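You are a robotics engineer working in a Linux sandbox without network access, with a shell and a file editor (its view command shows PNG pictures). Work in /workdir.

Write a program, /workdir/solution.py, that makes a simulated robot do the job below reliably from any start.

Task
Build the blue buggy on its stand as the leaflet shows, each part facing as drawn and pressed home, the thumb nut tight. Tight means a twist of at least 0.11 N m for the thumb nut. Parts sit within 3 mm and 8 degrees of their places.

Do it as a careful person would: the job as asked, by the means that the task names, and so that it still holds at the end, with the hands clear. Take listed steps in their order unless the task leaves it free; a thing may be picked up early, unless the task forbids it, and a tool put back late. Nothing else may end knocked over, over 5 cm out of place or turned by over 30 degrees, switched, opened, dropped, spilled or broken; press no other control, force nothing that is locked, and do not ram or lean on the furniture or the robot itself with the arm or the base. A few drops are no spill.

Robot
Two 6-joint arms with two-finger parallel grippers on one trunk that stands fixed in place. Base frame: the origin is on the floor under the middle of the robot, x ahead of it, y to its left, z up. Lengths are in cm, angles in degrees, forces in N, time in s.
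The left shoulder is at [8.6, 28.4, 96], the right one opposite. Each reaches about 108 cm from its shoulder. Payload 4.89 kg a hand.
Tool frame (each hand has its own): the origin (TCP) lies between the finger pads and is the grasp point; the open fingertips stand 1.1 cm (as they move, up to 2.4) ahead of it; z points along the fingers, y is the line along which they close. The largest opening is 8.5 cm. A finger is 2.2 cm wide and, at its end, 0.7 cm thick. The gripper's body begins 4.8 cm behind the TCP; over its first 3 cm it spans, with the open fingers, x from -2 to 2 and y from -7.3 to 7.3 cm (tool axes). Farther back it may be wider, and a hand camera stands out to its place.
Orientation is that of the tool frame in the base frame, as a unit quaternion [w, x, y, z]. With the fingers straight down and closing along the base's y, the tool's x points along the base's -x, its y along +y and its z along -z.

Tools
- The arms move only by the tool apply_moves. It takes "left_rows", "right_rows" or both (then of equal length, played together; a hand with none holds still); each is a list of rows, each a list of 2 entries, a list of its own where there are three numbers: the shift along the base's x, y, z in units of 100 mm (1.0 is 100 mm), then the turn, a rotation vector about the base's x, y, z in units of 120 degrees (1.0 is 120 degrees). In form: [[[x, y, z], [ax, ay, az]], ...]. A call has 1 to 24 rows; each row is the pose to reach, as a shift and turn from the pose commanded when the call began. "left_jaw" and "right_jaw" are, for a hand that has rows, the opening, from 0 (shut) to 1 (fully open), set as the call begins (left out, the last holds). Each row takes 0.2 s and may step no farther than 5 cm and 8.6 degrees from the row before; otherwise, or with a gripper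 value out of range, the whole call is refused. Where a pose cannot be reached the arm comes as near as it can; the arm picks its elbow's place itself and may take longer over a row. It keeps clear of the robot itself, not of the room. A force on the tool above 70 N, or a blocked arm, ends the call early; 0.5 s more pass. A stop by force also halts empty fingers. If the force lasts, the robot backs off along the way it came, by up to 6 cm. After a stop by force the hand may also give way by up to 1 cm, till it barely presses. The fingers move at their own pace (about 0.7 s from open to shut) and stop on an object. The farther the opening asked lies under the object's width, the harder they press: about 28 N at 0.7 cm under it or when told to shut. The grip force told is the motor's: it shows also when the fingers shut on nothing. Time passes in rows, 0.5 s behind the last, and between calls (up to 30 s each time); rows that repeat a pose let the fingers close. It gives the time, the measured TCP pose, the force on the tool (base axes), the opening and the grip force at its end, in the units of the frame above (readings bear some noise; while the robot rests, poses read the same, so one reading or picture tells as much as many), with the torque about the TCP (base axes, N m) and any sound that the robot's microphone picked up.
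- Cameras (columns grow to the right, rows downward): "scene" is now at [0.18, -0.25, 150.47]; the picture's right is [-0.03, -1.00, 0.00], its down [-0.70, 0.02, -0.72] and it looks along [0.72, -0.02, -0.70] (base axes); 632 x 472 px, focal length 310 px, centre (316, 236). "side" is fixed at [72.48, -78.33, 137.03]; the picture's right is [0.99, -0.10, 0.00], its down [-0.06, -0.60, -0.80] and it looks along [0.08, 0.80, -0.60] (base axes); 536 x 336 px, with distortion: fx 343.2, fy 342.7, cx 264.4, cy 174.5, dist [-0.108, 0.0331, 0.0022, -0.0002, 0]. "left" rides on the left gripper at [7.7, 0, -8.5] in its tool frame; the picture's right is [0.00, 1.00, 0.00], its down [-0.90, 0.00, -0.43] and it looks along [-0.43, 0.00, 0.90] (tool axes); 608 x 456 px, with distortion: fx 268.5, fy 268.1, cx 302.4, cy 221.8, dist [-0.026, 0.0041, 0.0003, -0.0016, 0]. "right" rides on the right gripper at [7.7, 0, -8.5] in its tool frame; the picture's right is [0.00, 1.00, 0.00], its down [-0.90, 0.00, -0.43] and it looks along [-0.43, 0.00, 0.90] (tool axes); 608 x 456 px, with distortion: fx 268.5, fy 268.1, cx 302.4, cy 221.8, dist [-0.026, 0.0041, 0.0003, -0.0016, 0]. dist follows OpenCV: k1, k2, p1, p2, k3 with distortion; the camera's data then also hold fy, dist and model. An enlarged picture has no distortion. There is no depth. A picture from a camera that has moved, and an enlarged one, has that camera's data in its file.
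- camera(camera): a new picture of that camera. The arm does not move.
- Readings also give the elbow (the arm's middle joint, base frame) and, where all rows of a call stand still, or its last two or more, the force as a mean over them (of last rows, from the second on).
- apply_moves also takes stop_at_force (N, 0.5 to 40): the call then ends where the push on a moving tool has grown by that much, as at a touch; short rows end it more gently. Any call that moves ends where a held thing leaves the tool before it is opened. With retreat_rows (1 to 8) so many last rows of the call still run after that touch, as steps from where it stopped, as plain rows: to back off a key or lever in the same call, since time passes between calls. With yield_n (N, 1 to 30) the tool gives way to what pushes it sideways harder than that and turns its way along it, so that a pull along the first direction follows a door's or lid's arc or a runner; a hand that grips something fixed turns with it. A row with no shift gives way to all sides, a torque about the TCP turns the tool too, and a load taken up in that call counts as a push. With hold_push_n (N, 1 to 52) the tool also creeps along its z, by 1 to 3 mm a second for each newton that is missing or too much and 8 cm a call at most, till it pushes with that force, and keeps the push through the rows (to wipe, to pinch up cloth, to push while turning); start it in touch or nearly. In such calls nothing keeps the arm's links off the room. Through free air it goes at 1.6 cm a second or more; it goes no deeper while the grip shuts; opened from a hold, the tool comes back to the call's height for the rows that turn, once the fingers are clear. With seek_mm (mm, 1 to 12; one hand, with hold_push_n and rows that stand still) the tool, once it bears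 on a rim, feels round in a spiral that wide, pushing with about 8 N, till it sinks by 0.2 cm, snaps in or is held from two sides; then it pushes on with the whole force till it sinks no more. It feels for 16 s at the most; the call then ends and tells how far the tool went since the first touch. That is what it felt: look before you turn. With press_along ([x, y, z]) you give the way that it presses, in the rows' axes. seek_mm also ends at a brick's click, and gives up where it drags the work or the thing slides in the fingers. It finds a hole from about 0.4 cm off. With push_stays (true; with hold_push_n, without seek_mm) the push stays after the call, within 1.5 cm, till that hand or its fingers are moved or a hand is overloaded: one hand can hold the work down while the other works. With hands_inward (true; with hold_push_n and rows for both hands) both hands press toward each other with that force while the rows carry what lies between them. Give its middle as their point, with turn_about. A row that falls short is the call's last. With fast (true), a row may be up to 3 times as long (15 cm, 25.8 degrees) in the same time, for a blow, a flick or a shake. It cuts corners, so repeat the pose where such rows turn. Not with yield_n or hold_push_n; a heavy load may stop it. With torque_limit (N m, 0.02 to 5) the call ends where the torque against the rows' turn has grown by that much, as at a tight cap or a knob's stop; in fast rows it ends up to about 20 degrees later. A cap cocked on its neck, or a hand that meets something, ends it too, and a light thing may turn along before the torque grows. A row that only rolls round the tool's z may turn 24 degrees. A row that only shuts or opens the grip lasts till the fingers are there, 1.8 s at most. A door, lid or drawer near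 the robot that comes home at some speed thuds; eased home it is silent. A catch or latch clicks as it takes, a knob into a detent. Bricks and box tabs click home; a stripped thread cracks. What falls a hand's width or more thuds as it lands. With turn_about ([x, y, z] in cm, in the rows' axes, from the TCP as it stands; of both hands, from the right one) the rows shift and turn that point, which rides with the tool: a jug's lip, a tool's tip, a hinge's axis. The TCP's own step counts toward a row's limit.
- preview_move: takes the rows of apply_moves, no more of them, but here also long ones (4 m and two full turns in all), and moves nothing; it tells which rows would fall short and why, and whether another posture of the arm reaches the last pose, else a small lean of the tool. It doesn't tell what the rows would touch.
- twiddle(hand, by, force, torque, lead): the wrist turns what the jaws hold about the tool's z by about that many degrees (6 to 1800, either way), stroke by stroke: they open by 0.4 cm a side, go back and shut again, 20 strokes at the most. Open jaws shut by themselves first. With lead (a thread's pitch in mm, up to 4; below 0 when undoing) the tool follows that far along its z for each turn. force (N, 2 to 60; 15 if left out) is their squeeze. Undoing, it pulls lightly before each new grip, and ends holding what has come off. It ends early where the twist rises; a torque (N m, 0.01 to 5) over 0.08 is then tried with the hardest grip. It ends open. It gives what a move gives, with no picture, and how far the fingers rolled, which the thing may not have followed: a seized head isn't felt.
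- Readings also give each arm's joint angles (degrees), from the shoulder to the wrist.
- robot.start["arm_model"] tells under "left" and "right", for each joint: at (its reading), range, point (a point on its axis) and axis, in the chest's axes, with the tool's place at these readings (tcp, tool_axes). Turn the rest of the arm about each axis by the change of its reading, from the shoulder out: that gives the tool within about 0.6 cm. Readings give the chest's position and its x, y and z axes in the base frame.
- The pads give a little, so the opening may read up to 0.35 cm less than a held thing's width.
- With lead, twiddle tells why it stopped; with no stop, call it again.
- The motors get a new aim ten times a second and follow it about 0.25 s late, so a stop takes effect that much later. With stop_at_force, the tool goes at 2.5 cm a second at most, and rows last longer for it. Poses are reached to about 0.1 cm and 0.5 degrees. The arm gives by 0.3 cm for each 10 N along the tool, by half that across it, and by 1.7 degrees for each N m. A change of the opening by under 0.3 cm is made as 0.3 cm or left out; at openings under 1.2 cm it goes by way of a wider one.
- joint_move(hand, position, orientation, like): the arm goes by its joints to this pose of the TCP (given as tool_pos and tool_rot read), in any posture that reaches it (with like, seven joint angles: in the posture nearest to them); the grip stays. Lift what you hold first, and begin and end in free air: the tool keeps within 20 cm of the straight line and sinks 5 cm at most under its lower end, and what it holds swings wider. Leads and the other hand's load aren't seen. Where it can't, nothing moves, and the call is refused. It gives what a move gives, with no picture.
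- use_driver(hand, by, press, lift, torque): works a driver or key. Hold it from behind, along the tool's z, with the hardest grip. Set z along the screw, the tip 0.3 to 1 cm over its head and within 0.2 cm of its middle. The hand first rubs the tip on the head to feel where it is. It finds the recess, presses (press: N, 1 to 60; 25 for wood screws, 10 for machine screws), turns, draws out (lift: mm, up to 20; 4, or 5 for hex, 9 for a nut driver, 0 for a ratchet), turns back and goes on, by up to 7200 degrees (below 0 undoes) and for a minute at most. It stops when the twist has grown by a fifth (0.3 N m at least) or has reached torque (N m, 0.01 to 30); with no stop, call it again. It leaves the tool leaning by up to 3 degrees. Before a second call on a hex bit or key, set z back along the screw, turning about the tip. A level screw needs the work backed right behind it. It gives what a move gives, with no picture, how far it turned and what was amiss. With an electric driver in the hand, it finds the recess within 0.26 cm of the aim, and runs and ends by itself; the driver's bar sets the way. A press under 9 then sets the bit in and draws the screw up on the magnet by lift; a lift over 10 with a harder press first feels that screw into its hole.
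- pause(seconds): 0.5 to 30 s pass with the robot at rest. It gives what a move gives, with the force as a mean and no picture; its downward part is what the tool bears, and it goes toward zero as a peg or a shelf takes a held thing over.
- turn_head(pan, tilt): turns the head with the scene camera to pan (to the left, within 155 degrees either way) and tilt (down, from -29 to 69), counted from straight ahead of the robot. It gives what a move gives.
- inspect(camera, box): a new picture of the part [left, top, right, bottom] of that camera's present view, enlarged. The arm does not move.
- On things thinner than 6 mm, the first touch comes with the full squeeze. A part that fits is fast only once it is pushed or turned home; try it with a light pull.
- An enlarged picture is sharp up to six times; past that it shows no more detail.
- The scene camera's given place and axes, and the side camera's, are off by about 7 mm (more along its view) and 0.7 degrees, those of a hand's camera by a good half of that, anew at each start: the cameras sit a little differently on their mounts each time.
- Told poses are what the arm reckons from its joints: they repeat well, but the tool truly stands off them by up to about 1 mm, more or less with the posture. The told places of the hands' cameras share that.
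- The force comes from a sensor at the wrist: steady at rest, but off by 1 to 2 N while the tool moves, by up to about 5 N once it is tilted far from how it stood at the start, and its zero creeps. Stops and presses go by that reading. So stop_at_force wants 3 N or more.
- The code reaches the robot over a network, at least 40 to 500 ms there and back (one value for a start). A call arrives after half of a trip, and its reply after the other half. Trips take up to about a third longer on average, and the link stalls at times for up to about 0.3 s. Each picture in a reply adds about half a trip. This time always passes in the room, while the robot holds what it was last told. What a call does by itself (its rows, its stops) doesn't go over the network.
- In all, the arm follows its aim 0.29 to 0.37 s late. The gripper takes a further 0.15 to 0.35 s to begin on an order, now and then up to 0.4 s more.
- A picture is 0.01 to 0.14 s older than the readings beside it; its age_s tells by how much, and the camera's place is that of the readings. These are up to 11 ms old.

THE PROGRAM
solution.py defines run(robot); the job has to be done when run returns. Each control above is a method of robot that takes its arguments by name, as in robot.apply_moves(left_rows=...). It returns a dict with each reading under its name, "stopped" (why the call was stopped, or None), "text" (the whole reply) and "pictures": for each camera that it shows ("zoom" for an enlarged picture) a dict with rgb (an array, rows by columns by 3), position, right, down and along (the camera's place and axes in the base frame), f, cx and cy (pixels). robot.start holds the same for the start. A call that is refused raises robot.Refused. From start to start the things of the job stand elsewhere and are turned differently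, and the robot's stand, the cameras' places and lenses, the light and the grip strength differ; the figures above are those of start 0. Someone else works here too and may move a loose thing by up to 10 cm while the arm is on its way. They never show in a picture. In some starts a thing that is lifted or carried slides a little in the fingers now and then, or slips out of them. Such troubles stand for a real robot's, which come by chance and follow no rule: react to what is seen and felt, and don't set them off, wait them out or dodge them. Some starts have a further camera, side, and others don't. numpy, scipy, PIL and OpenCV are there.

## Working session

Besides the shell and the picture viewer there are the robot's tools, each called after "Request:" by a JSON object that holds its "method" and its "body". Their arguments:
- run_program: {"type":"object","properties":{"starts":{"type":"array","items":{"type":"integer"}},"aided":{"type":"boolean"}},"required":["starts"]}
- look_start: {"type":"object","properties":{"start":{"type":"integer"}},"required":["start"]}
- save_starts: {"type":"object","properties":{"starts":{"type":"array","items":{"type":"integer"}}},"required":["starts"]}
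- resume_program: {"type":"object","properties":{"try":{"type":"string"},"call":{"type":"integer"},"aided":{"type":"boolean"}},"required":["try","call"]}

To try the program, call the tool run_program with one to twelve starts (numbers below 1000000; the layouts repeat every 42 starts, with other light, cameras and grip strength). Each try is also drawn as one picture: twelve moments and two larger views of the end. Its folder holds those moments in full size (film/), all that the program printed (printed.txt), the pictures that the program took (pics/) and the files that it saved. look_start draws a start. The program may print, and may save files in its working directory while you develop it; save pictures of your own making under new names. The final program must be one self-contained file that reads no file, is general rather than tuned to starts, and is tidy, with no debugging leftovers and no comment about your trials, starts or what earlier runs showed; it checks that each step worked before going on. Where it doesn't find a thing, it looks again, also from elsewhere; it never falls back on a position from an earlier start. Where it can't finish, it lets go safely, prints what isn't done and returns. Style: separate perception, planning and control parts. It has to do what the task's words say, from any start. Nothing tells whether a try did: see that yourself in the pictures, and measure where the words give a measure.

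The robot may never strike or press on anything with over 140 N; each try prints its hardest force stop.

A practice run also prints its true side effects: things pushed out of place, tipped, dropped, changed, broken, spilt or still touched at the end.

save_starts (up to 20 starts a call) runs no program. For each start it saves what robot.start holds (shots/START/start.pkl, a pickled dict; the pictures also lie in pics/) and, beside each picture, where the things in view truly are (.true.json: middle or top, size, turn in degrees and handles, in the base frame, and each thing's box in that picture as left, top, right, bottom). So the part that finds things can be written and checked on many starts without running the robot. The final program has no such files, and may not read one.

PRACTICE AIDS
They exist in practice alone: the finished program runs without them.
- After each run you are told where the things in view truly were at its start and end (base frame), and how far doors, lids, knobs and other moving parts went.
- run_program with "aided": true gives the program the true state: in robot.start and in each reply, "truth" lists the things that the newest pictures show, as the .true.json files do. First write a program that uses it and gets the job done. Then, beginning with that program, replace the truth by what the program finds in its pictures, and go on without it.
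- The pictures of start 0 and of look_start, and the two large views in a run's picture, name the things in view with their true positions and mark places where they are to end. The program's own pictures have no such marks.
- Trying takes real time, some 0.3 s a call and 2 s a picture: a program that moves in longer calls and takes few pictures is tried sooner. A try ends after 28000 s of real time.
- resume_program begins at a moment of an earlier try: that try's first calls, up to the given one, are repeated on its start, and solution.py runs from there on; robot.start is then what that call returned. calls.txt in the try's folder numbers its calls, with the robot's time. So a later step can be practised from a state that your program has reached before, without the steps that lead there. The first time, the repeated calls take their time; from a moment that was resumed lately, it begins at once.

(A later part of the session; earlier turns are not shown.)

```bash
cd /workdir; grep -h "blocked\|leant" runs/017_start[78]/log.txt | grep -v PRINT | cut -c1-120; head -c 1500 runs/017_start8/calls.txt; grep -n "^919\|^ *919" runs/017_start8/calls.txt | cut -c1-300; ls runs/017_start8/film; ls runs/017_start8/pics | sed -n '228,240p'
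```

```text
#918 1952.7 apply_moves {'left_rows': 1} -> [72.81, 34.09, 82.92] F[3.9, -0.8, -1.0] gap 2.83  the left forearm leant on
#919 1954.0 apply_moves {'left_rows': 4} -> [72.79, 34.11, 82.12] F[4.2, -0.3, -0.5] gap 2.83 STOPPED stopped in row 3 (
#920 1955.1 apply_moves {'left_rows': 1, 'left_jaw': 0.0} -> [72.84, 34.11, 82.12] F[4.2, -0.4, -0.2] gap 2.83  the left
#921 1956.4 apply_moves {'left_rows': 1} -> [72.83, 34.1, 83.09] F[4.2, -0.9, -1.4] gap 2.83  the left forearm leant on 
#922 1961.0 apply_moves {'left_rows': 14} -> [64.3, 3.87, 83.23] F[0.1, 1.3, 0.2] gap 2.83  the left forearm leant on so
#945 2005.7 apply_moves {'left_rows': 1} -> [72.9, 34.11, 82.9] F[3.8, -0.8, -1.6] gap 2.83  the left forearm leant on s
#946 2006.9 apply_moves {'left_rows': 4} -> [72.79, 34.07, 82.35] F[3.8, -0.7, -0.4] gap 2.83 STOPPED stopped in row 3 (
#947 2008.0 apply_moves {'left_rows': 1, 'left_jaw': 0.0} -> [72.8, 34.07, 82.35] F[3.7, -0.9, -0.7] gap 2.83  the left 
#948 2009.3 apply_moves {'left_rows': 1} -> [72.84, 34.05, 83.04] F[3.3, -0.7, -1.2] gap 2.83  the left forearm leant on
#949 2012.9 apply_moves {'left_rows': 14} -> [64.27, 4.02, 83.16] F[0.4, 1.5, 0.6] gap 2.83  the left forearm leant on s
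#976 2067.7 apply_moves {'left_rows': 1} -> [72.78, 34.09, 82.93] F[3.8, -0.9, -1.5] gap 2.83  the left forearm leant on
#977 2068.9 apply_moves {'left_rows': 4} -> [72.92, 34.19, 82.39] F[4.6, -0.5, -0.5] gap 2.83 STOPPED stopped in row 3 (
#978 2070.0 apply_moves {'left_rows': 1, 'left_jaw': 0.0} -> [72.93, 34.18, 82.39] F[4.2, -0.6, -0.4] gap 2.83  the left
#979 2071.3 apply_moves {'left_rows': 1} -> [72.87, 34.17, 83.09] F[4.3, -0.8, -1.3] gap 2.83  the left forearm leant on
#980 2074.9 apply_moves {'left_rows': 14} -> [64.3, 3.83, 83.3] F[0.6, 1.6, 0.2] gap 2.83  the left forearm leant on som
#1003 2118.8 apply_moves {'left_rows': 1} -> [72.76, 34.31, 82.71] F[3.7, -1.1, -1.0] gap 2.83 STOPPED stopped in row 1 
#1004 2119.9 apply_moves {'left_rows': 1, 'left_jaw': 0.0} -> [72.76, 34.31, 82.71] F[3.7, -0.9, -1.1] gap 2.83  the lef
#1005 2121.2 apply_moves {'left_rows': 1} -> [72.74, 34.31, 83.24] F[3.5, -1.4, -1.7] gap 2.83  the left forearm leant o
#1006 2125.1 apply_moves {'left_rows': 15} -> [63.94, 2.97, 83.27] F[0.5, 2.1, 0.0] gap 2.83  the left forearm leant on 
#919 1967.7 apply_moves {'left_rows': 1} -> [68.83, 37.8, 78.27] F[4.7, -7.0, -3.9] gap 2.83 STOPPED stopped in row 1 (l
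#920 1968.7 apply_moves {'left_rows': 1, 'left_jaw': 0.0} -> [68.84, 37.8, 78.27] F[4.3, -6.9, -3.9] gap 2.83  the left 
#921 1972.5 apply_moves {'left_rows': 14} -> [63.54, 7.45, 80.28] F[-0.7, 1.4, 0.5] gap 2.83  the left forearm leant on 
#960 2046.5 apply_moves {'left_rows': 9} -> [76.85, 36.48, 80.18] F[3.4, -5.3, -3.6] gap 3.28  the left forearm leant on
#962 2048.1 apply_moves {'left_rows': 2} -> [76.75, 36.61, 78.91] F[3.2, -5.5, -3.5] gap 3.28  the left forearm leant on
#963 2050.1 apply_moves {'left_rows': 6, 'stop_at_force': 5} -> [76.66, 36.63, 76.56] F[3.8, -5.8, -3.4] gap 3.28  the l
#967 2055.8 apply_moves {'left_rows': 2} -> [76.77, 36.59, 82.31] F[3.9, -6.1, -3.7] gap 1.72 STOPPED stopped in row 2 (
#969 2058.1 apply_moves {'left_rows': 1} -> [76.91, 36.55, 80.08] F[3.3, -6.2, -3.3] gap 1.72  the left forearm leant on
#979 2082.4 apply_moves {'left_rows': 11} -> [76.66, 36.22, 80.31] F[3.6, -5.5, -3.5] gap 3.24  the left forearm leant o
#981 2084.0 apply_moves {'left_rows': 2} -> [76.67, 36.16, 79.4] F[3.3, -5.5, -3.9] gap 3.24  the left forearm leant on 
#982 2086.2 apply_moves {'left_rows': 7, 'stop_at_force': 5} -> [76.7, 35.05, 78.56] F[2.8, -5.4, -3.5] gap 3.24 STOPPED
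1 2.4 s apply_moves
2 4.3 s apply_moves
3 5.5 s turn_head
4 5.7 s camera
5 6.0 s inspect
6 6.5 s inspect
7 10.1 s apply_moves
8 11.4 s apply_moves
9 11.6 s inspect
10 14.8 s apply_moves
11 15.1 s inspect
12 17.7 s apply_moves
13 17.9 s inspect
14 20.7 s apply_moves
15 20.9 s inspect
16 26.1 s apply_moves
17 30.3 s apply_moves
18 31.7 s apply_moves
19 31.9 s inspect
20 36.0 s apply_moves
21 36.3 s inspect
22 38.9 s apply_moves
23 39.1 s inspect
24 41.9 s apply_moves
25 42.1 s inspect
26 47.4 s apply_moves
27 47.6 s inspect
28 47.9 s inspect
29 51.1 s apply_moves
30 51.3 s inspect
31 54.7 s apply_moves
32 56.2 s apply_moves
33 56.4 s inspect
34 60.4 s apply_moves
35 63.1 s apply_moves
36 63.3 s inspect
37 66.7 s apply_moves
38 68.2 s apply_moves
39 68.5 s inspect
40 71.3 s apply_moves
41 71.5 s inspect
42 74.9 s apply_moves
43 76.4 s apply_moves
44 76.7 s inspect
45 79.9 s apply_moves
46 80.1 s inspect
47 83.6 s apply_moves
48 85.1 s apply_moves
49 85.3 s inspect
50 88.4 s apply_moves
51 88.6 s inspect
52 92.0 s apply_moves
53 93.8 s apply_moves
54 94.0 s inspect
55 97.2 s apply_moves
56 97.4 s inspect
57 100.8 s apply_moves
58 102.3 s apply_moves
59 102.5 s inspect
60 109.4 s apply_moves
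61 109.7 s inspect
62 113.3 s apply_moves
63 115.8 s apply_moves
64 116.0 s inspect
65 122.8 s apply_moves
66 123.0 s inspect
67 126.5 s apply_moves
68 128.7 s apply_moves
69 128.9 s inspect
70 133.9 s apply_moves
71 137.1 s apply_moves
72 137.3 s inspect
73 140.8 s apply_moves
74 142.2 s appl919:919 1967.7 s apply_moves
00_0s.png
01_47s.png
02_97s.png
03_181s.png
04_290s.png
05_499s.png
06_784s.png
07_969s.png
08_1194s.png
09_1556s.png
10_1916s.png
11_2247s.png
323_zoom.png
336_zoom.json
336_zoom.png
339_zoom.json
339_zoom.png
343_zoom.json
343_zoom.png
348_zoom.json
348_zoom.png
352_zoom.json
352_zoom.png
353_zoom.json
353_zoom.png
```

View /workdir/runs/017_start8/film.png

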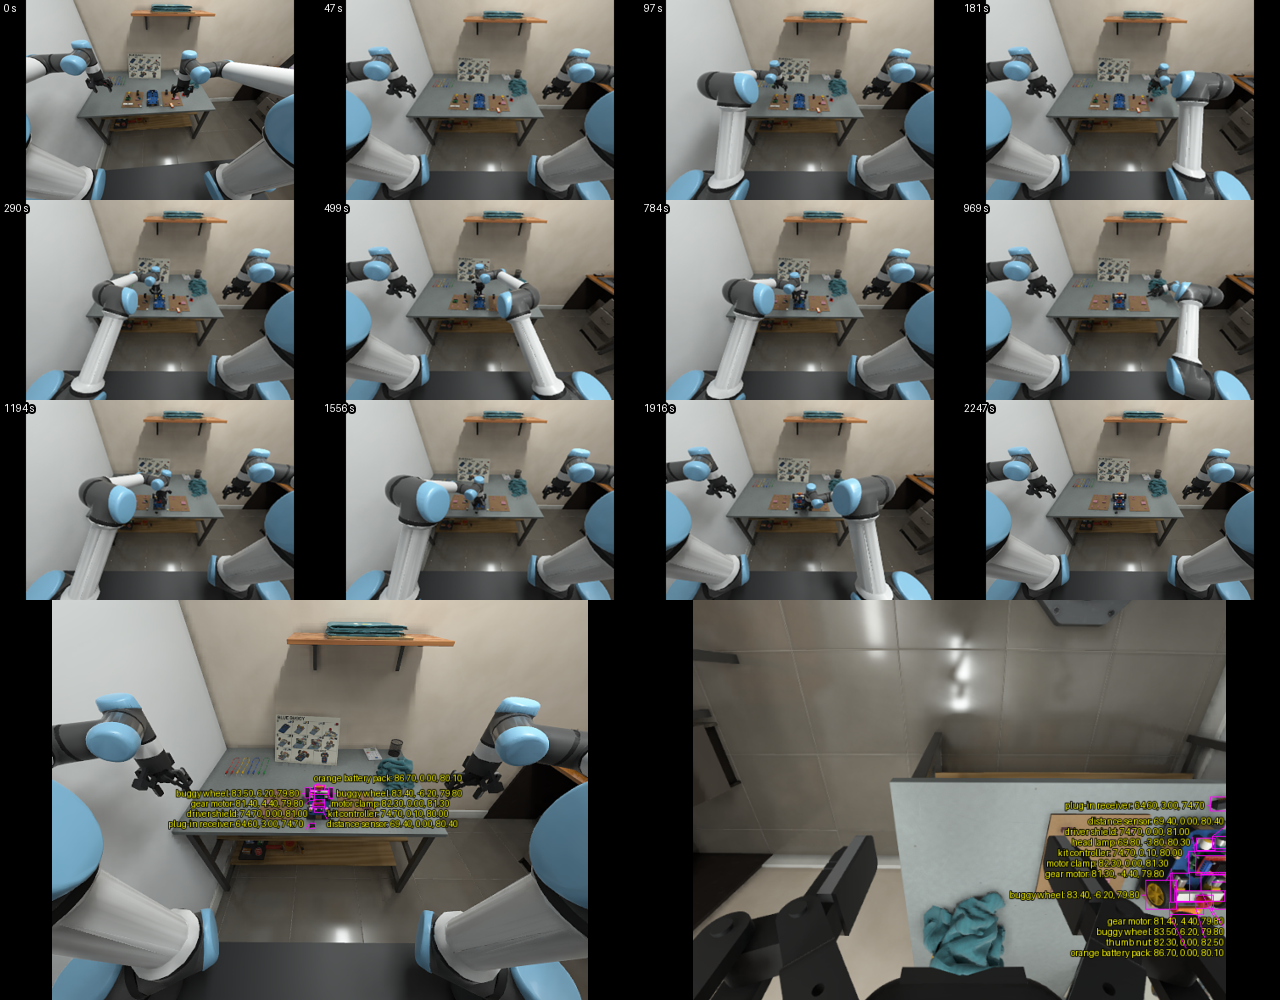

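```bash
cd /workdir; ls; wc -l src/*.py dev/*.py; ls runs
```

```text
dev
pics
runs
shots
solution.py
src
start0
stats.py
v.png
v1.png
v2.png
v3.png
    17 src/00_head.py
   272 src/05_geometry.py
   382 src/10_kit.py
   197 src/20_views.py
   188 src/22_search.py
   278 src/24_world.py
   144 src/30_kinematics.py
   269 src/32_grasps.py
    82 src/34_routes.py
   225 src/40_control.py
   179 src/50_scout.py
   316 src/52_build.py
    14 dev/a1.py
    11 dev/build.py
    17 dev/c1.py
    10 dev/d1.py
     3 dev/d2.py
    21 dev/d3.py
    15 dev/d4.py
    14 dev/d5.py
    21 dev/d6.py
    42 dev/d7.py
    30 dev/d8.py
    18 dev/d9.py
    44 dev/data.py
    43 dev/dims.py
     7 dev/e1.py
     9 dev/ed.py
    45 dev/env.py
    26 dev/h1.py
    16 dev/ins.py
     6 dev/k0.py
    13 dev/k1.py
    49 dev/kin0.py
    67 dev/lib0.py
    97 dev/models0.py
    27 dev/p1.py
     8 dev/p2.py
     6 dev/paints0.py
    15 dev/r1.py
    12 dev/r2.py
    10 dev/r3.py
    33 dev/s1.py
    12 dev/s2.py
    18 dev/sheet.py
     8 dev/show.py
    25 dev/t1.py
    32 dev/t2.py
   121 dev/trailer.py
    38 dev/tri.py
    12 dev/x_nut.py
    26 dev/x_pos.py
    15 dev/x_tip.py
  3605 total
002_start0
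004_start0
005_start4
006_start10
006_start21
007_start4
008_start0
008_start15
008_start22
008_start24
008_start6
008_start9
009_start0
010_start15
010_start22
010_start6
010_start9
011_start4
012_start4
013_start4
014_start4
015_start4
016_start4
017_start0
017_start1
017_start2
017_start3
017_start5
017_start6
017_start7
017_start8
```

```bash
cd /workdir; cat src/00_head.py src/05_geometry.py src/10_kit.py
```

```text
"""Builds the blue buggy on its stand.

The file has six parts: geometry, the kit, perception, planning, control and the job.
Lengths are in cm, angles in degrees, forces in N. A pose is a 4 x 4 matrix.
"""
import itertools
from dataclasses import dataclass, field
from functools import lru_cache, partial

import cv2
import numpy as np
from numpy.lib.stride_tricks import sliding_window_view
from scipy import ndimage
from scipy.optimize import least_squares
from scipy.spatial import ConvexHull
from scipy.spatial.transform import Rotation


# ======================================================================================
# Geometry
# ======================================================================================

X, Y, Z = np.eye(3)


def norm(v):
    return np.linalg.norm(v, axis=-1)


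def dot(a, b):
    return (a * b).sum(-1)


def unit(v):
    v = np.asarray(v, float)
    return v / np.maximum(norm(v), 1e-12)[..., None]


def turn(axis, degrees):
    """The matrix that turns about a unit axis; a stack of them for an array of angles."""
    x, y, z = axis
    cross = np.array([[0, -z, y], [z, 0, -x], [-y, x, 0]])
    radians = np.radians(degrees)[..., None, None]
    return np.eye(3) + np.sin(radians) * cross + (1 - np.cos(radians)) * (cross @ cross)


def rotvec(rot):
    return Rotation.from_matrix(rot).as_rotvec(degrees=True)


def from_rotvec(vector):
    return turn(unit(vector), norm(vector))


def angle(a, b):
    return np.degrees(np.arccos(np.clip(dot(unit(a), unit(b)), -1, 1)))


def shortest_turn(a, b):
    """The least rotation that takes direction a to direction b."""
    axis = np.cross(a, b)
    if norm(axis) < 1e-9:
        axis = np.cross(a, X if abs(unit(a)[0]) < 0.9 else Y)
    return turn(unit(axis), angle(a, b))


def swing(axis, a, b):
    """The angle about the axis from a to b."""
    return np.degrees(np.arctan2(np.cross(a, b) @ axis, dot(a, b) - (a @ axis) * (b @ axis)))


def rotate(rot, vector):
    return (rot @ np.asarray(vector)[..., None])[..., 0]


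def pose(position=(0, 0, 0), rot=np.eye(3)):
    out = np.zeros(np.broadcast_shapes(np.shape(position)[:-1], np.shape(rot)[:-2]) + (4, 4))
    out[..., :3, :3], out[..., :3, 3], out[..., 3, 3] = rot, position, 1
    return out


def inverse(p):
    back = np.swapaxes(p[..., :3, :3], -1, -2)
    return pose(-rotate(back, p[..., :3, 3]), back)


def apply(p, points):
    """The points carried by a pose; for a stack of poses, one set of points for each."""
    origin = p[:3, 3] if p.ndim == 2 else p[:, None, :3, 3]
    return np.asarray(points) @ np.swapaxes(p[..., :3, :3], -1, -2) + origin


def shifted(p, shift):
    return pose(p[..., :3, 3] + shift, p[..., :3, :3])


def squared(axes):
    """The rotation nearest to three roughly square axes."""
    u, _, v = np.linalg.svd(np.transpose(axes))
    return u @ v


def grid(*ticks):
    return np.stack(np.meshgrid(*ticks, indexing='ij'), -1).reshape(-1, len(ticks))


def twisted(p, twist):
    """The pose moved by a shift and turned about its own origin (radians, outer axes)."""
    return pose(p[:3, 3] + twist[:3], from_rotvec(np.degrees(twist[3:])) @ p[:3, :3])


def twist_between(a, b):
    return np.r_[b[:3, 3] - a[:3, 3], np.radians(rotvec(b[:3, :3] @ a[:3, :3].T))]


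def apart(a, b):
    """Distance and angle between two poses."""
    twist = twist_between(a, b)
    return norm(twist[:3]), np.degrees(norm(twist[3:]))


def sphere_points(count):
    k = np.arange(count) + 0.5
    z, around = 1 - 2 * k / count, k * np.pi * (3 - 5 ** 0.5)
    return np.c_[np.sqrt(1 - z * z) * np.cos(around), np.sqrt(1 - z * z) * np.sin(around), z]


@dataclass
class Solid:
    """A convex piece: the hull of its corners, grown by the radius of its rounded edges."""
    corners: np.ndarray
    paint: str
    rounding: float = 0.0


def box(xs, ys, zs, paint, rounding=0.0):
    spans = [(min(s) + rounding, max(s) - rounding) for s in (xs, ys, zs)]
    return Solid(grid(*spans).astype(float), paint, rounding)


def about(middle, half):
    return middle - half, middle + half


def disc(axis, centre, radius, span, paint, sides=20):
    return lathe(axis, centre, [(radius, place) for place in span], paint, sides)


def lathe(axis, centre, profile, paint, sides=20):
    """A solid of revolution about axis 0, 1 or 2; the profile lists (radius, place)."""
    around = np.arange(sides) * 2 * np.pi / sides
    ring = np.c_[np.cos(around), np.sin(around)] * (1 + 3.3 / sides ** 2)
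    rings = [np.insert(centre + radius * ring, axis, place, axis=1) for radius, place in profile]
    return Solid(np.concatenate(rings), paint)


def walls(xs, ys, zs, thickness, paint):
    """Four walls whose outside spans xs and ys."""
    (x0, x1), (y0, y1) = sorted(xs), sorted(ys)
    return [box((x0, x1), (y0, y0 + thickness), zs, paint),
            box((x0, x1), (y1 - thickness, y1), zs, paint),
            box((x0, x0 + thickness), (y0 + thickness, y1 - thickness), zs, paint),
            box((x1 - thickness, x1), (y0 + thickness, y1 - thickness), zs, paint)]


def decal(face, outward=1):
    """The span of a printed mark through the face that it lies on."""
    return face - 0.06 * outward, face + 0.004 * outward


class Shape:
    """A union of solids, sampled along its edges and over its skin."""

    CREASE = np.cos(np.radians(24))

    def __init__(self, solids, spacing=0.1):
        self.solids, self.spacing = solids, spacing
        self.paints = np.array([PAINTS.index(s.paint) for s in solids])
        self.roundings = np.array([s.rounding for s in solids])
        self.corners = np.concatenate([s.corners for s in solids])
        self.hulls = [ConvexHull(s.corners) for s in solids]
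        planes = [h.equations[np.unique(h.equations.round(5), axis=0, return_index=True)[1]]
                  - [0, 0, 0, s.rounding] for h, s in zip(self.hulls, solids)]
        self.solid_planes, self.planes = planes, np.concatenate(planes)
        self.first_plane = np.cumsum([0] + [len(p) for p in planes[:-1]])
        self._sample_edges()
        self._sample_skin()
        grow = np.repeat(self.roundings, [len(s.corners) for s in solids])[:, None]
        outer = np.concatenate([self.corners + grow * d for d in (X, Y, Z, -X, -Y, -Z)])
        self.outline = outer[ConvexHull(outer).vertices]
        self.middle = (self.outline.min(0) + self.outline.max(0)) / 2
        self.radius = norm(self.outline - self.middle).max()

    def depths(self, points):
        """How far each point lies inside each solid."""
        heights = points @ self.planes[:, :3].T + self.planes[:, 3]
        return -np.maximum.reduceat(heights, self.first_plane, axis=1)

    def _paint_at(self, points, own):
        """The paint of another solid that holds each point, or -1."""
        inside = self.depths(points) > 0
        inside[np.arange(len(points)), own] = False
        return np.where(inside.any(1), self.paints[inside.argmax(1)], -1)

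    def _sample_edges(self):
        rows, first = [], 0
        for own, hull in enumerate(self.hulls):
            for face, side in itertools.product(range(len(hull.simplices)), range(3)):
                other = hull.neighbors[face, side]
                a, b = hull.equations[face, :3], hull.equations[other, :3]
                if other < face or a @ b > 0.99999:
                    continue
                ends = np.delete(hull.simplices[face], side)
                length = norm(hull.points[ends[1]] - hull.points[ends[0]])
                count = int(length / self.spacing + (0.5 if length < 0.08 else 1))
                rows += [(*(ends + first), (k + 0.5) / count, own, *a, *b) for k in range(count)]
            first += len(hull.points)
        rows = np.array(rows)
        ends, along, own = rows[:, :2].astype(int), rows[:, 2:3], rows[:, 3].astype(int)
        a, b = rows[:, 4:7], rows[:, 7:]
        points = self.corners[ends[:, 0]] * (1 - along) + self.corners[ends[:, 1]] * along
        grow = self.roundings[own][:, None]
        beyond = self._paint_at(points + unit(a + b) * (grow + 0.028), own)
        beside = [self._paint_at(points + p * grow + 0.028 * unit(p - q), own)
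                  for p, q in ((a, b), (b, a))]
        buried = (beyond >= 0) & (beside[0] >= 0) & (beside[1] >= 0)
        seam = (beyond < 0) & ((beside[0] == self.paints[own]) | (beside[1] == self.paints[own]))
        keep = np.random.default_rng(0).permutation(np.flatnonzero(~buried & ~seam))
        self.edge_ends, self.edge_along = ends[keep], along[keep]
        self.edge_points, self.edge_solid = points[keep], own[keep]
        self.edge_faces = a[keep], b[keep]
        self.edge_ways = unit(np.cross(a, b))[keep]
        self.edge_border = (np.maximum(*beside) >= 0)[keep]
        self.edge_sharp = (dot(a, b) < self.CREASE)[keep] & (grow[keep, 0] < 0.09)

    def _sample_skin(self):
        chance, rows = np.random.default_rng(1), []
        for own, hull in enumerate(self.hulls):
            triangles = hull.points[hull.simplices]
            areas = norm(np.cross(triangles[:, 1] - triangles[:, 0],
                                  triangles[:, 2] - triangles[:, 0])) / 2
            count = int(areas.sum() / (2 * self.spacing) ** 2) + 1
            picks = chance.choice(len(areas), count, p=areas / areas.sum())
            points = np.einsum('nk,nkd->nd', chance.dirichlet((1, 1, 1), count), triangles[picks])
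            normals = hull.equations[picks, :3]
            rows.append(np.c_[points + normals * self.roundings[own], normals, [own] * count])
        rows = chance.permutation(np.concatenate(rows))
        rows = rows[self._paint_at(rows[:, :3] + 0.002 * rows[:, 3:6], rows[:, 6].astype(int)) < 0]
        self.skin_points, self.skin_normals = rows[:, :3], rows[:, 3:6]
        self.skin_solid = rows[:, 6].astype(int)

    def hides(self, points, eye, own=None):
        """Which points the shape hides from the eye; a point's own solid doesn't count."""
        normals = self.planes[:, :3].astype(np.float32)
        heights = points.astype(np.float32) @ normals.T + (self.planes[:, 3] + 0.012).astype('f')
        slopes = (eye - points).astype(np.float32) @ normals.T + np.float32(1e-9)
        crossing = -heights / slopes
        enter = np.maximum.reduceat(np.where(slopes < 0, crossing, 0), self.first_plane, axis=1)
        leave = np.minimum.reduceat(np.where(slopes > 0, crossing, 1), self.first_plane, axis=1)
        hit = np.maximum(enter, 0) < leave
        if own is not None:
            hit[np.arange(len(points)), own] = False
        return hit.any(1)

    def contour(self, eye, most=500):
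        """The edge samples seen from the eye: indices, places, sideways normals, weights."""
        a, b = self.edge_faces
        rays = unit(eye - self.edge_points)
        facing_a, facing_b = dot(rays, a) > 0, dot(rays, b) > 0
        rim = facing_a != facing_b
        across = np.cross(rays, self.edge_ways)
        drawn = (rim | (facing_a & self.edge_sharp)) & (norm(across) > 0.3)
        seen = np.flatnonzero(drawn)[:2 * most]
        outward, across = unit(a + b)[seen], unit(across[seen])
        across *= np.where(dot(across, outward) < 0, -1, 1)[:, None]
        points = self.edge_points[seen] + self.roundings[self.edge_solid[seen]][:, None] * \
            np.where(rim[seen, None], across, outward)
        free = np.flatnonzero(~self.hides(points, eye, self.edge_solid[seen]))[:most]
        seen = seen[free]
        weights = np.where(rim[seen] | self.edge_border[seen], 1.0, 0.5)
        return seen, points[free], across[free], weights

    def skin(self, eye, most=300):
        """The skin samples seen from the eye, and their paints."""
        facing = dot(unit(eye - self.skin_points), self.skin_normals)
        seen = np.flatnonzero(facing > 0.25)[:2 * most]
        seen = seen[~self.hides(self.skin_points[seen], eye, self.skin_solid[seen])][:most]
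        return self.skin_points[seen], self.paints[self.skin_solid[seen]]


# ======================================================================================
# The kit: what its parts look like, how they can be held, and where they belong
# ======================================================================================
# Each part is drawn as it sits on the buggy: x to the rear, y to the robot's left, z up.

# Hue, chroma and log brightness against the bare table, and the spread of each.
PAINT_COLOURS = {
    'table': (0, 0.0, -0.08, 0.012, 0.012, 0.2),
    'card': (53, 0.153, -0.32, 0.017, 0.011, 0.3),
    'pink': (20, 0.135, -0.3, 0.025, 0.018, 0.45),
    'black': (0, 0.0, -1.2, 0.04, 0.03, 0.35),
    'white': (48, 0.02, 0.36, 0.02, 0.013, 0.18),
    'silver': (60, 0.03, -0.3, 0.3, 0.3, 3.0),
    'red': (30, 0.47, -0.6, 0.11, 0.025, 0.38),
    'orange': (49, 0.35, -0.45, 0.045, 0.018, 0.45),
    'yellow': (70, 0.34, -0.35, 0.05, 0.025, 0.45),
    'gold': (62, 0.27, -0.6, 0.09, 0.03, 0.4),
    'green': (166, 0.19, -0.65, 0.08, 0.028, 0.3),
    'teal': (-149, 0.2, -0.45, 0.06, 0.018, 0.33),
    'blue': (-114, 0.25, -0.4, 0.06, 0.025, 0.3),
}
PAINTS = list(PAINT_COLOURS)
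SIDES = {'right': -1, 'left': 1}
BOTH = (-1, 1)
STAND_HEIGHT = 4.7
CARD_THICKNESS = 0.6


def pin_row(x, count, zs):
    return [box(about(x, 0.032), about(0.254 * (k - (count - 1) / 2), 0.032), zs, 'gold')
            for k in range(count)]


def pole_marks(x, y, arm, stroke, face):
    """A minus at y and a plus opposite it."""
    return [solid for s in BOTH for solid in (
        box(about(x, stroke), about(s * y, arm), decal(face), 'white'),
        box((x + s * stroke, x + s * arm), about(-y, stroke), decal(face), 'white'))]


def chassis_solids():
    plate = [(x, s * y, z) for x, y in ((-10, 3.8), (-9.3, 5), (10, 5)) for s in BOTH
             for z in (0, -0.3)]
    solids = [Solid(np.array(plate, float), 'blue')]
    for s in BOTH:
        solids += walls((-0.585, 6.385), (s * 2.525, s * 4.978), (0, 0.68), 0.23, 'black')
        solids += walls(about(-8.5, 0.565), about(s * 3.8, 0.565), (0, 1), 0.24, 'black')
        for centre in ((-4.6, s * 2.45), (-2.8, s * 2.45)):
            solids += [disc(2, centre, 0.3, (0, 0.8), 'white', 16),
                       lathe(2, centre, [(0.145, 0.8), (0.145, 1.13), (0.07, 1.3)], 'white', 16)]
    return solids + walls(about(8.3, 1.223), about(0, 3.078), (0, 1.18), 0.23, 'black') + [
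        box(about(8.3, 1.11), (-3.1, -2.88), (0, 1.21), 'red'),
        box(about(-8.5, 0.155), about(0, 0.54), (0, 0.85), 'black'),
        box(about(0.5, 0.155), about(0, 0.795), (0.3, 1.14), 'black'),
        box(about(0.5, 0.45), about(0, 0.99), (0, 0.3), 'black'),
        box(about(3.9, 0.49), about(0, 0.49), (0, 2.88), 'black'),
        lathe(2, (3.9, 0), [(0.25, 2.88), (0.25, 3.84), (0.15, 4)], 'silver', 16),
        box((-4.19, -3.21), (3.17, 4.64), decal(0), 'white'),
        *[box(about(8.3, 0.35), about(y, 0.2), decal(0), 'gold') for y in (-0.8, 0, 0.8)],
        *pole_marks(8.3, 3.8, 0.37, 0.1, 0)]


def stand_solids():
    solids = [box((-9.5, 10.9), about(0, 6.2), (-STAND_HEIGHT, -4), 'black'),
              box((-9.2, -7.4), about(0, 1.5), (-4, -0.3), 'card'),
              box((10.06, 10.7), about(0, 3), (-4, 0.3), 'card')]
    for x, s in itertools.product((-4.3, 9.1), BOTH):
        solids += [box(about(x, 0.8), (s * 3, s * 5.8), (-4, -0.3), 'card'),
                   box(about(x, 0.8), (s * 5.07, s * 5.8), (-0.3, 0.3), 'card')]
    return solids


def card_solids(side):
    def block(x, y, half_x, half_y, top):
        return box(about(x, half_x), about(y, half_y), (CARD_THICKNESS, top), 'pink')

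    solids = [box((-11.5, 11.5), (-10, 10), (0, CARD_THICKNESS), 'card'),
              block(-8.2, -side * 6.8, 0.69, 0.69, 1.7),
              *walls((3.35, 10.45), (side * 3.98, side * 6.52), (CARD_THICKNESS, 1.05), 0.25, 'pink'),
              *walls((4.6, 9.4), (-side * 2.98, -side * 6.02), (CARD_THICKNESS, 1.15), 0.35, 'pink')]
    if side < 0:
        return solids + [block(-0.8, -5.2, 2.15, 2.28, 1.7), block(-8.2, -6.4, 0.5, 1.1, 1.7)]
    return solids + [block(-0.8, 5, 1.6, 2.27, 1.7), block(-1.3, -4.5, 0.4, 1.9, 2.2),
                     block(-0.6, -4.5, 0.3, 0.88, 1.7), block(-8.2, 0.5, 1.48, 0.48, 1.38),
                     block(-8.2, 6.5, 1.48, 0.48, 1.38)]


def motor_solids():
    """The right motor, about its shaft; turned over, it is the left one."""
    return [box((-2.61, 1.09), about(0, 0.95), about(0, 1.1), 'yellow', 0.14),
            box((-4.81, -2.61), about(0, 0.745), about(0, 1.015), 'silver', 0.5),
            box((-5.03, -2.61), about(0, 0.82), about(0, 0.29), 'white', 0.05),
            box((-5.31, -4.82), about(0, 0.753), about(0, 1.005), 'black', 0.2),
            lathe(1, (0, 0), [(0.268, -0.95), (0.268, -2.12), (0.158, -2.257)], 'white', 16)]


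def clamp_solids():
    return [solid for s in BOTH for solid in (
        box(about(0, 1), (s * 0.545, s * 4.7), about(0, 0.395), 'white'),
        box((s * 0.545, s), about(0, 0.545), about(0, 0.395), 'white'))]


def nut_solids():
    return [disc(2, (0, 0), 1.18, (-0.5, 0.5), 'red', 24), disc(2, (0, 0), 0.69, (-1, -0.5), 'red'),
            disc(2, (0, 0), 0.27, decal(0.5), 'black', 16),
            disc(2, (0, 0), 0.27, decal(-1, -1), 'black', 16)]


def wheel_solids():
    """The right wheel, with its spokes toward -y."""
    lip = [(2.08, 0.66), (2.793, 0.66), (2.793, 0.78), (2.58, 1.08), (2.08, 1.08)]
    lip = lathe(1, (0, 0), lip, 'black', 32).corners.reshape(5, 32, 3)
    return [lathe(1, (0, 0), [(2.58, -1.08), (2.795, -0.78), (2.795, 0.68)], 'black', 32),
            disc(1, (0, 0), 2.125, decal(-1.08, -1), 'yellow', 32),
            disc(1, (0, 0), 1.85, decal(-1.085, -1), 'gold', 32),
            disc(1, (0, 0), 2.13, (0.58, 0.945), 'yellow', 32),
            disc(1, (0, 0), 0.595, (0.945, 1.095), 'yellow', 16),
            disc(1, (0, 0), 0.27, decal(1.095), 'gold', 12),
            *[Solid(lip[:, [k - 1, k]].reshape(-1, 3), 'black') for k in range(32)]]


def controller_solids():
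    return [box(about(0, 2.105), about(0, 2.805), (-0.16, 0), 'green'),
            box(about(-1.905, 0.14), about(0, 1.58), (0, 0.9), 'black'),
            box(about(1.905, 0.14), about(0, 2.08), (0, 0.9), 'black'),
            box(about(0, 0.485), (1.63, 3), (0, 0.67), 'silver'),
            box(about(0, 0.31), (-1.68, 0.875), (0, 0.58), 'black'),
            disc(2, (1.06, 1), 0.22, (0, 0.54), 'black', 12),
            *[disc(2, centre, 0.16, decal(0), 'black', 12)
              for centre in grid((-0.9, 0.9), (-2.45, 2.45))]]


def shield_solids():
    solids = [box(about(0, 2.1), about(0, 2.6), (-0.16, 0), 'red'),
              box(about(0, 1.095), (-0.42, 1.62), (0, 1.085), 'black'),
              box(about(0, 1.25), (-2.37, -1.73), (0, 0.69), 'blue'),
              box(about(0, 1.25), (-2.37, -1.84), (0.69, 0.98), 'blue'),
              *[disc(2, (x, -1.07), 0.22, (0, 0.705), 'black', 12) for x in BOTH]]
    for x, pins in ((-1.905, 12), (1.905, 16)):
        solids += [box(about(x, 0.125), about(0, 0.127 * pins), (-0.41, -0.16), 'black'),
                   box(about(x, 0.032), about(0, 0.127 * pins - 0.095), (-1.01, -0.41), 'gold')]
    return solids


def battery_solids():
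    return [box(about(0, 0.952), about(0, 2.785), about(0, 1.39), 'orange', 0.2),
            box(about(0, 0.96), (-2.81, -2.5), (0.13, 1.41), 'red', 0.12),
            *[box(decal(s * 0.952, s), about(0, 2.205), about(0, 0.805), 'white') for s in BOTH],
            *[box(about(0, 0.35), about(y, 0.2), decal(-1.39, -1), 'gold') for y in (-0.8, 0, 0.8)],
            *pole_marks(0, 2, 0.29, 0.085, 1.39)]


def receiver_solids():
    return [box(about(0, 0.69), about(0, 1.29), about(0, 0.745), 'black', 0.08),
            box(about(0, 0.12), about(0, 0.765), (-1, -0.745), 'black'),
            box(about(0, 0.555), (-1.1, 0.665), decal(0.745), 'white'),
            box(about(0, 0.555), (0.665, 1.1), decal(0.745), 'orange'),
            *pin_row(0, 6, (-1.6, -1))]


def sensor_solids():
    solids = [box(about(0, 0.08), about(0, 2.25), about(0, 1.045), 'teal'),
              box((0.08, 0.275), about(0, 1.7), about(0, 0.695), 'black'),
              box(about(0, 0.125), about(0, 0.505), (-1.3, -1.045), 'black'),
              *pin_row(0, 4, (-1.9, -1.3))]
    for centre in ((-1.3, 0), (1.3, 0)):
        solids += [disc(0, centre, 0.795, (-1.19, -0.08), 'silver'),
                   disc(0, centre, 0.645, decal(-1.19, -1), 'black')]
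    return solids


def lamp_solids():
    return [lathe(0, (0, 0), [(0.795, -0.7), (0.8, 0.3), (0.6, 0.9)], 'white'),
            lathe(0, (0, 0), [(0.67, -0.7), (0.5, -0.83)], 'yellow'),
            box(about(0.095, 0.545), about(0, 0.54), (-1.25, -0.76), 'white', 0.03),
            box(about(0.095, 0.293), about(0, 0.293), (-2.05, -1.25), 'white')]


@dataclass
class Pinch:
    """Two faces for the pads: those of a block that lie across one of its axes."""
    axis: int
    spans: tuple
    cost: float = 0.0


@dataclass(eq=False)
class Kind:
    """A sort of part.

    It is told from afar by its key paint. It lies still with one of its rests turned upward.
    It may turn about its axle, or by one of its turns, and look and fit the same.
    Turned by one of its lookalikes, it differs only in the print on its top.
    A finger presses it home at its press points.
    """
    shape: Shape
    key_paint: str
    pinches: list
    rests: list
    press_points: list
    axle: np.ndarray = None
    turns: tuple = (np.eye(3),)
    lookalikes: tuple = ()

    def twins(self, where, step=20):
        """The poses that are as good as this one; about an axle, the first has its x level."""
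        if self.axle is None:
            return where @ pose(rot=np.array(self.turns))
        level = np.cross(self.axle, where[2, :3])
        first = swing(self.axle, X, level if norm(level) > 0.1 else where[1, :3])
        return where @ pose(rot=turn(self.axle, first + np.arange(0, 360, step)))

    def nearest_twin(self, where, goal):
        """The twin of a pose that is least turned from the goal."""
        return max(self.twins(where, 1), key=lambda twin: np.sum(twin[:3, :3] * goal[:3, :3]))


MOTOR = Kind(
    Shape(motor_solids()), 'yellow',
    [Pinch(1, ((-2.5, -0.6), about(0, 0.95), about(0, 0.95))),
     Pinch(2, ((-2.5, -0.3), about(0, 0.8), about(0, 1.1)), 1),
     Pinch(0, ((-5.31, 1.09), about(0, 0.55), about(0, 0.8)), 3)],
    [Z, -Z, -Y], [(-1.7, 0, 0)])
CLAMP = Kind(
    Shape(clamp_solids()), 'white',
    [Pinch(0, (about(0, 1), about(0, 1.1), about(0, 0.35))),
     Pinch(2, (about(0, 0.95), (1, 3.2), about(0, 0.395)), 3)],
    [Z], [(0, -2.6, 0), (0, 2.6, 0)], turns=(np.eye(3), turn(X, 180), turn(Y, 180), turn(Z, 180)))
NUT = Kind(
    Shape(nut_solids()), 'red',
    [Pinch(0, (about(0, 1.19), (0, 0), about(0, 0.45)))],
    [Z, -Z, Y, unit((0, 1, 1))], [], axle=Z)
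WHEEL = Kind(
    Shape(wheel_solids(), 0.13), 'yellow',
    [Pinch(0, (about(0, 2.8), about(0, 0.75), (0, 0))),
     Pinch(1, (about(0, 1), about(0, 1.08), (1.2, 2.4)), 4)],
    [-Y, Y], [(0, 0, 0)], axle=Y)
CONTROLLER = Kind(
    Shape(controller_solids()), 'green',
    [Pinch(0, (about(0, 2.105), about(0, 1.1), (-0.16, 0))),
     Pinch(1, (about(0, 0.48), (-2.805, 3), (-0.16, 0.1)), 3)],
    [Z], [(0, -0.9, 0), (0, 2.2, 0)])
SHIELD = Kind(
    Shape(shield_solids()), 'red',
    [Pinch(0, (about(0, 2.1), about(0, 1.1), (-0.16, 0)), 1),
     Pinch(1, (about(0, 1.1), about(0, 2.6), (-0.16, 0)), 1),
     Pinch(0, (about(0, 1.095), (-0.4, 1.6), (0.15, 1.05)), 1),
     Pinch(1, (about(0, 1), (-2.37, 1.62), (0.15, 0.95)))],
    [Z], [(0, 0.3, 0)])
BATTERY = Kind(
    Shape(battery_solids()), 'orange',
    [Pinch(0, (about(0, 0.952), about(0, 1.1), about(0, 1.2))),
     Pinch(1, (about(0, 0.75), about(0, 2.8), about(0, 1.2)), 0.5),
     Pinch(2, (about(0, 0.75), about(0, 1.1), about(0, 1.39)))],
    [Z, X, -X, -Z], [(0, 0, 0)])
RECEIVER = Kind(
    Shape(receiver_solids(), 0.08), 'black',
    [Pinch(0, (about(0, 0.69), about(0, 1.2), about(0, 0.67))),
     Pinch(1, (about(0, 0.6), about(0, 1.29), about(0, 0.67))),
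     Pinch(2, ((0, 0), about(0, 0.63), (-1.6, 0.745)), 4)],
    [X, -X, Y, -Y, -Z], [(0, 0, 0)], lookalikes=(turn(Z, 180),))
SENSOR = Kind(
    Shape(sensor_solids(), 0.08), 'teal',
    [Pinch(1, (about(0, 0.08), about(0, 2.25), about(0, 1))),
     Pinch(0, ((-1.19, 0.275), about(0, 1), about(0, 0.6)), 0.5),
     Pinch(2, ((0, 0), about(0, 0.38), (-1.9, 1.045)), 6)],
    [X, -X], [(0, 0, 0)])
LAMP = Kind(
    Shape(lamp_solids(), 0.08), 'white',
    [Pinch(0, ((-0.83, 0.9), about(0, 0.4), about(0, 0.4))),
     Pinch(1, ((-0.65, 0.3), about(0, 0.8), (0, 0)), 1),
     Pinch(2, ((-0.2, 0.3), (0, 0), (-2.05, 0.8)), 3)],
    [Y, -Y, -X, X], [(0.1, 0, 0)])

CHASSIS = Shape(chassis_solids(), 0.12)
STAND = Shape(stand_solids(), 0.4)
CARDS = {side: Shape(card_solids(sign), 0.3) for side, sign in SIDES.items()}


@dataclass(eq=False)
class Slot:
    """A place on the chassis, and the part for it.

    The part goes in along the way: loosely for the lead-in, then closely for the depth. Over the
    last of that, the bite, it has to be pressed till it snaps, or screwed on with a pitch (mm).
    It comes with the card on one side, in a holder at a known pose on it, or loose.
    """
    name: str
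    kind: Kind
    place: np.ndarray
    depth: float
    bite: float
    side: str
    holder: np.ndarray = None
    way: np.ndarray = field(default_factory=lambda: -Z)
    pitch: float = 0.0
    lead_in: float = 0.0

    @property
    def sideways(self):
        return self.way[2] == 0

    @property
    def snaps(self):
        return self.bite > 0 and not self.pitch

    @property
    def hover(self):
        """How far from home the part is held to be lined up."""
        return self.depth + self.lead_in + 1.1

    @property
    def mouth(self):
        """How far from home the part is at most once it has entered."""
        return self.depth - 0.17


OVER = turn(X, 180)
SLOTS = [
    Slot('right motor', MOTOR, pose((5.01, -3.75, 1.1)), 0.68, 0, 'right', pose((9, -5.25, 1.7))),
    Slot('left motor', MOTOR, pose((5.01, 3.75, 1.1), OVER), 0.68, 0, 'left',
         pose((9, 5.25, 1.7), OVER)),
    Slot('motor clamp', CLAMP, pose((3.9, 0, 2.6)), 0.68, 0, 'left', pose((-8.2, 3.5, 1.8)),
         lead_in=1.12),
    Slot('thumb nut', NUT, pose((3.9, 0, 4)), 1.0, 0.38, 'right', pitch=0.8),
    Slot('right wheel', WHEEL, pose((5.01, -6.24, 1.1)), 0.95, 0.25, 'right',
         pose((7, 4.5, 3.4)), Y),
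    Slot('left wheel', WHEEL, pose((5.01, 6.24, 1.1), OVER), 0.95, 0.25, 'left',
         pose((7, -4.5, 3.4), OVER), -Y),
    Slot('controller', CONTROLLER, pose((-3.7, 0, 0.96)), 0.5, 0.15, 'left', pose((-0.8, 5, 1.86))),
    Slot('driver shield', SHIELD, pose((-3.7, 0, 2.25)), 0.6, 0.42, 'right'),
    Slot('battery pack', BATTERY, pose((8.3, 0, 1.4)), 1.2, 0.22, 'right'),
    Slot('receiver', RECEIVER, pose((0.5, 0, 2.14)), 0.6, 0.3, 'right'),
    Slot('distance sensor', SENSOR, pose((-8.5, 0, 2.15)), 0.6, 0.22, 'left'),
    Slot('right lamp', LAMP, pose((-8.595, -3.8, 2.25)), 0.8, 0.35, 'right'),
    Slot('left lamp', LAMP, pose((-8.595, 3.8, 2.25)), 0.8, 0.35, 'left'),
]


# The gripper, in the tool frame.
FULL_OPENING = 8.5
PAD_HALF_WIDTH, PAD_LENGTH = 1.1, 3.75
WRIST_RADIUS = 6.0
DOWN = np.diag([-1.0, 1.0, -1.0])


def fingertip(gap):
    """How far the fingertips stand ahead of the tool's centre at this opening."""
    return np.sqrt(5.75 ** 2 - (gap / 2 - 0.55) ** 2) - 3.3


def finger_solids(gap, sweep=0.0):
    """The pads and their backings, with the room that they sweep in opening a little."""
    tip, inner, outer = fingertip(gap), gap / 2, gap / 2 + sweep
    outline = [(0.8, tip), (1.02, tip - 0.08), (1.1, tip - 0.3), (1.1, tip - PAD_LENGTH)]
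    return [solid for s in BOTH for solid in (
        Solid(np.array([(t * x, s * y, z) for x, z in outline for t in BOTH
                        for y in (inner, outer + 0.75)]), 'black'),
        box(about(0, 0.8), (s * (inner + 0.7), s * (outer + 1.35)), (tip - PAD_LENGTH, tip - 0.5),
            'black'))]


def hand_solids(gap):
    """The linkage, the body with its fittings, and the camera."""
    tip, half = fingertip(gap), gap / 2
    linkage = [(1.35, half + 0.05, tip - 3.75), (1.35, half + 1.4, tip - 3.5),
               (1.2, half + 3.1, tip - 4.3), (1.2, 6.3 + 0.25 * half, -7.2 - 0.5 * half),
               (1.95, half * 0.7 + 1.6, tip - 6), (1.95, 4, -10), (1.95, 0.6, -7)]
    return [Solid(np.array([(t * x, s * y, z) for x, y, z in linkage for t in BOTH]), 'black')
            for s in BOTH] + [
        box(about(0, 1.95), about(0, 4.2), (-10.5, -4.8), 'black'),
        disc(2, (0, 0), 4, (-21, -10.2), 'black', 12),
        box((-5.4, -3), about(0, 1.6), (-12.3, -8.8), 'black'),
        box((-4.7, -3), about(0, 0.7), (-18.5, -17.1), 'black'),
        box((3.5, 9.7), about(0, 1.55), (-12.4, -8.7), 'black')]


@lru_cache(64)
def gripper_shape(gap):
    """What a hand's own camera sees of it."""
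    return Shape(finger_solids(gap) + hand_solids(gap)[:3], 1.0)
```

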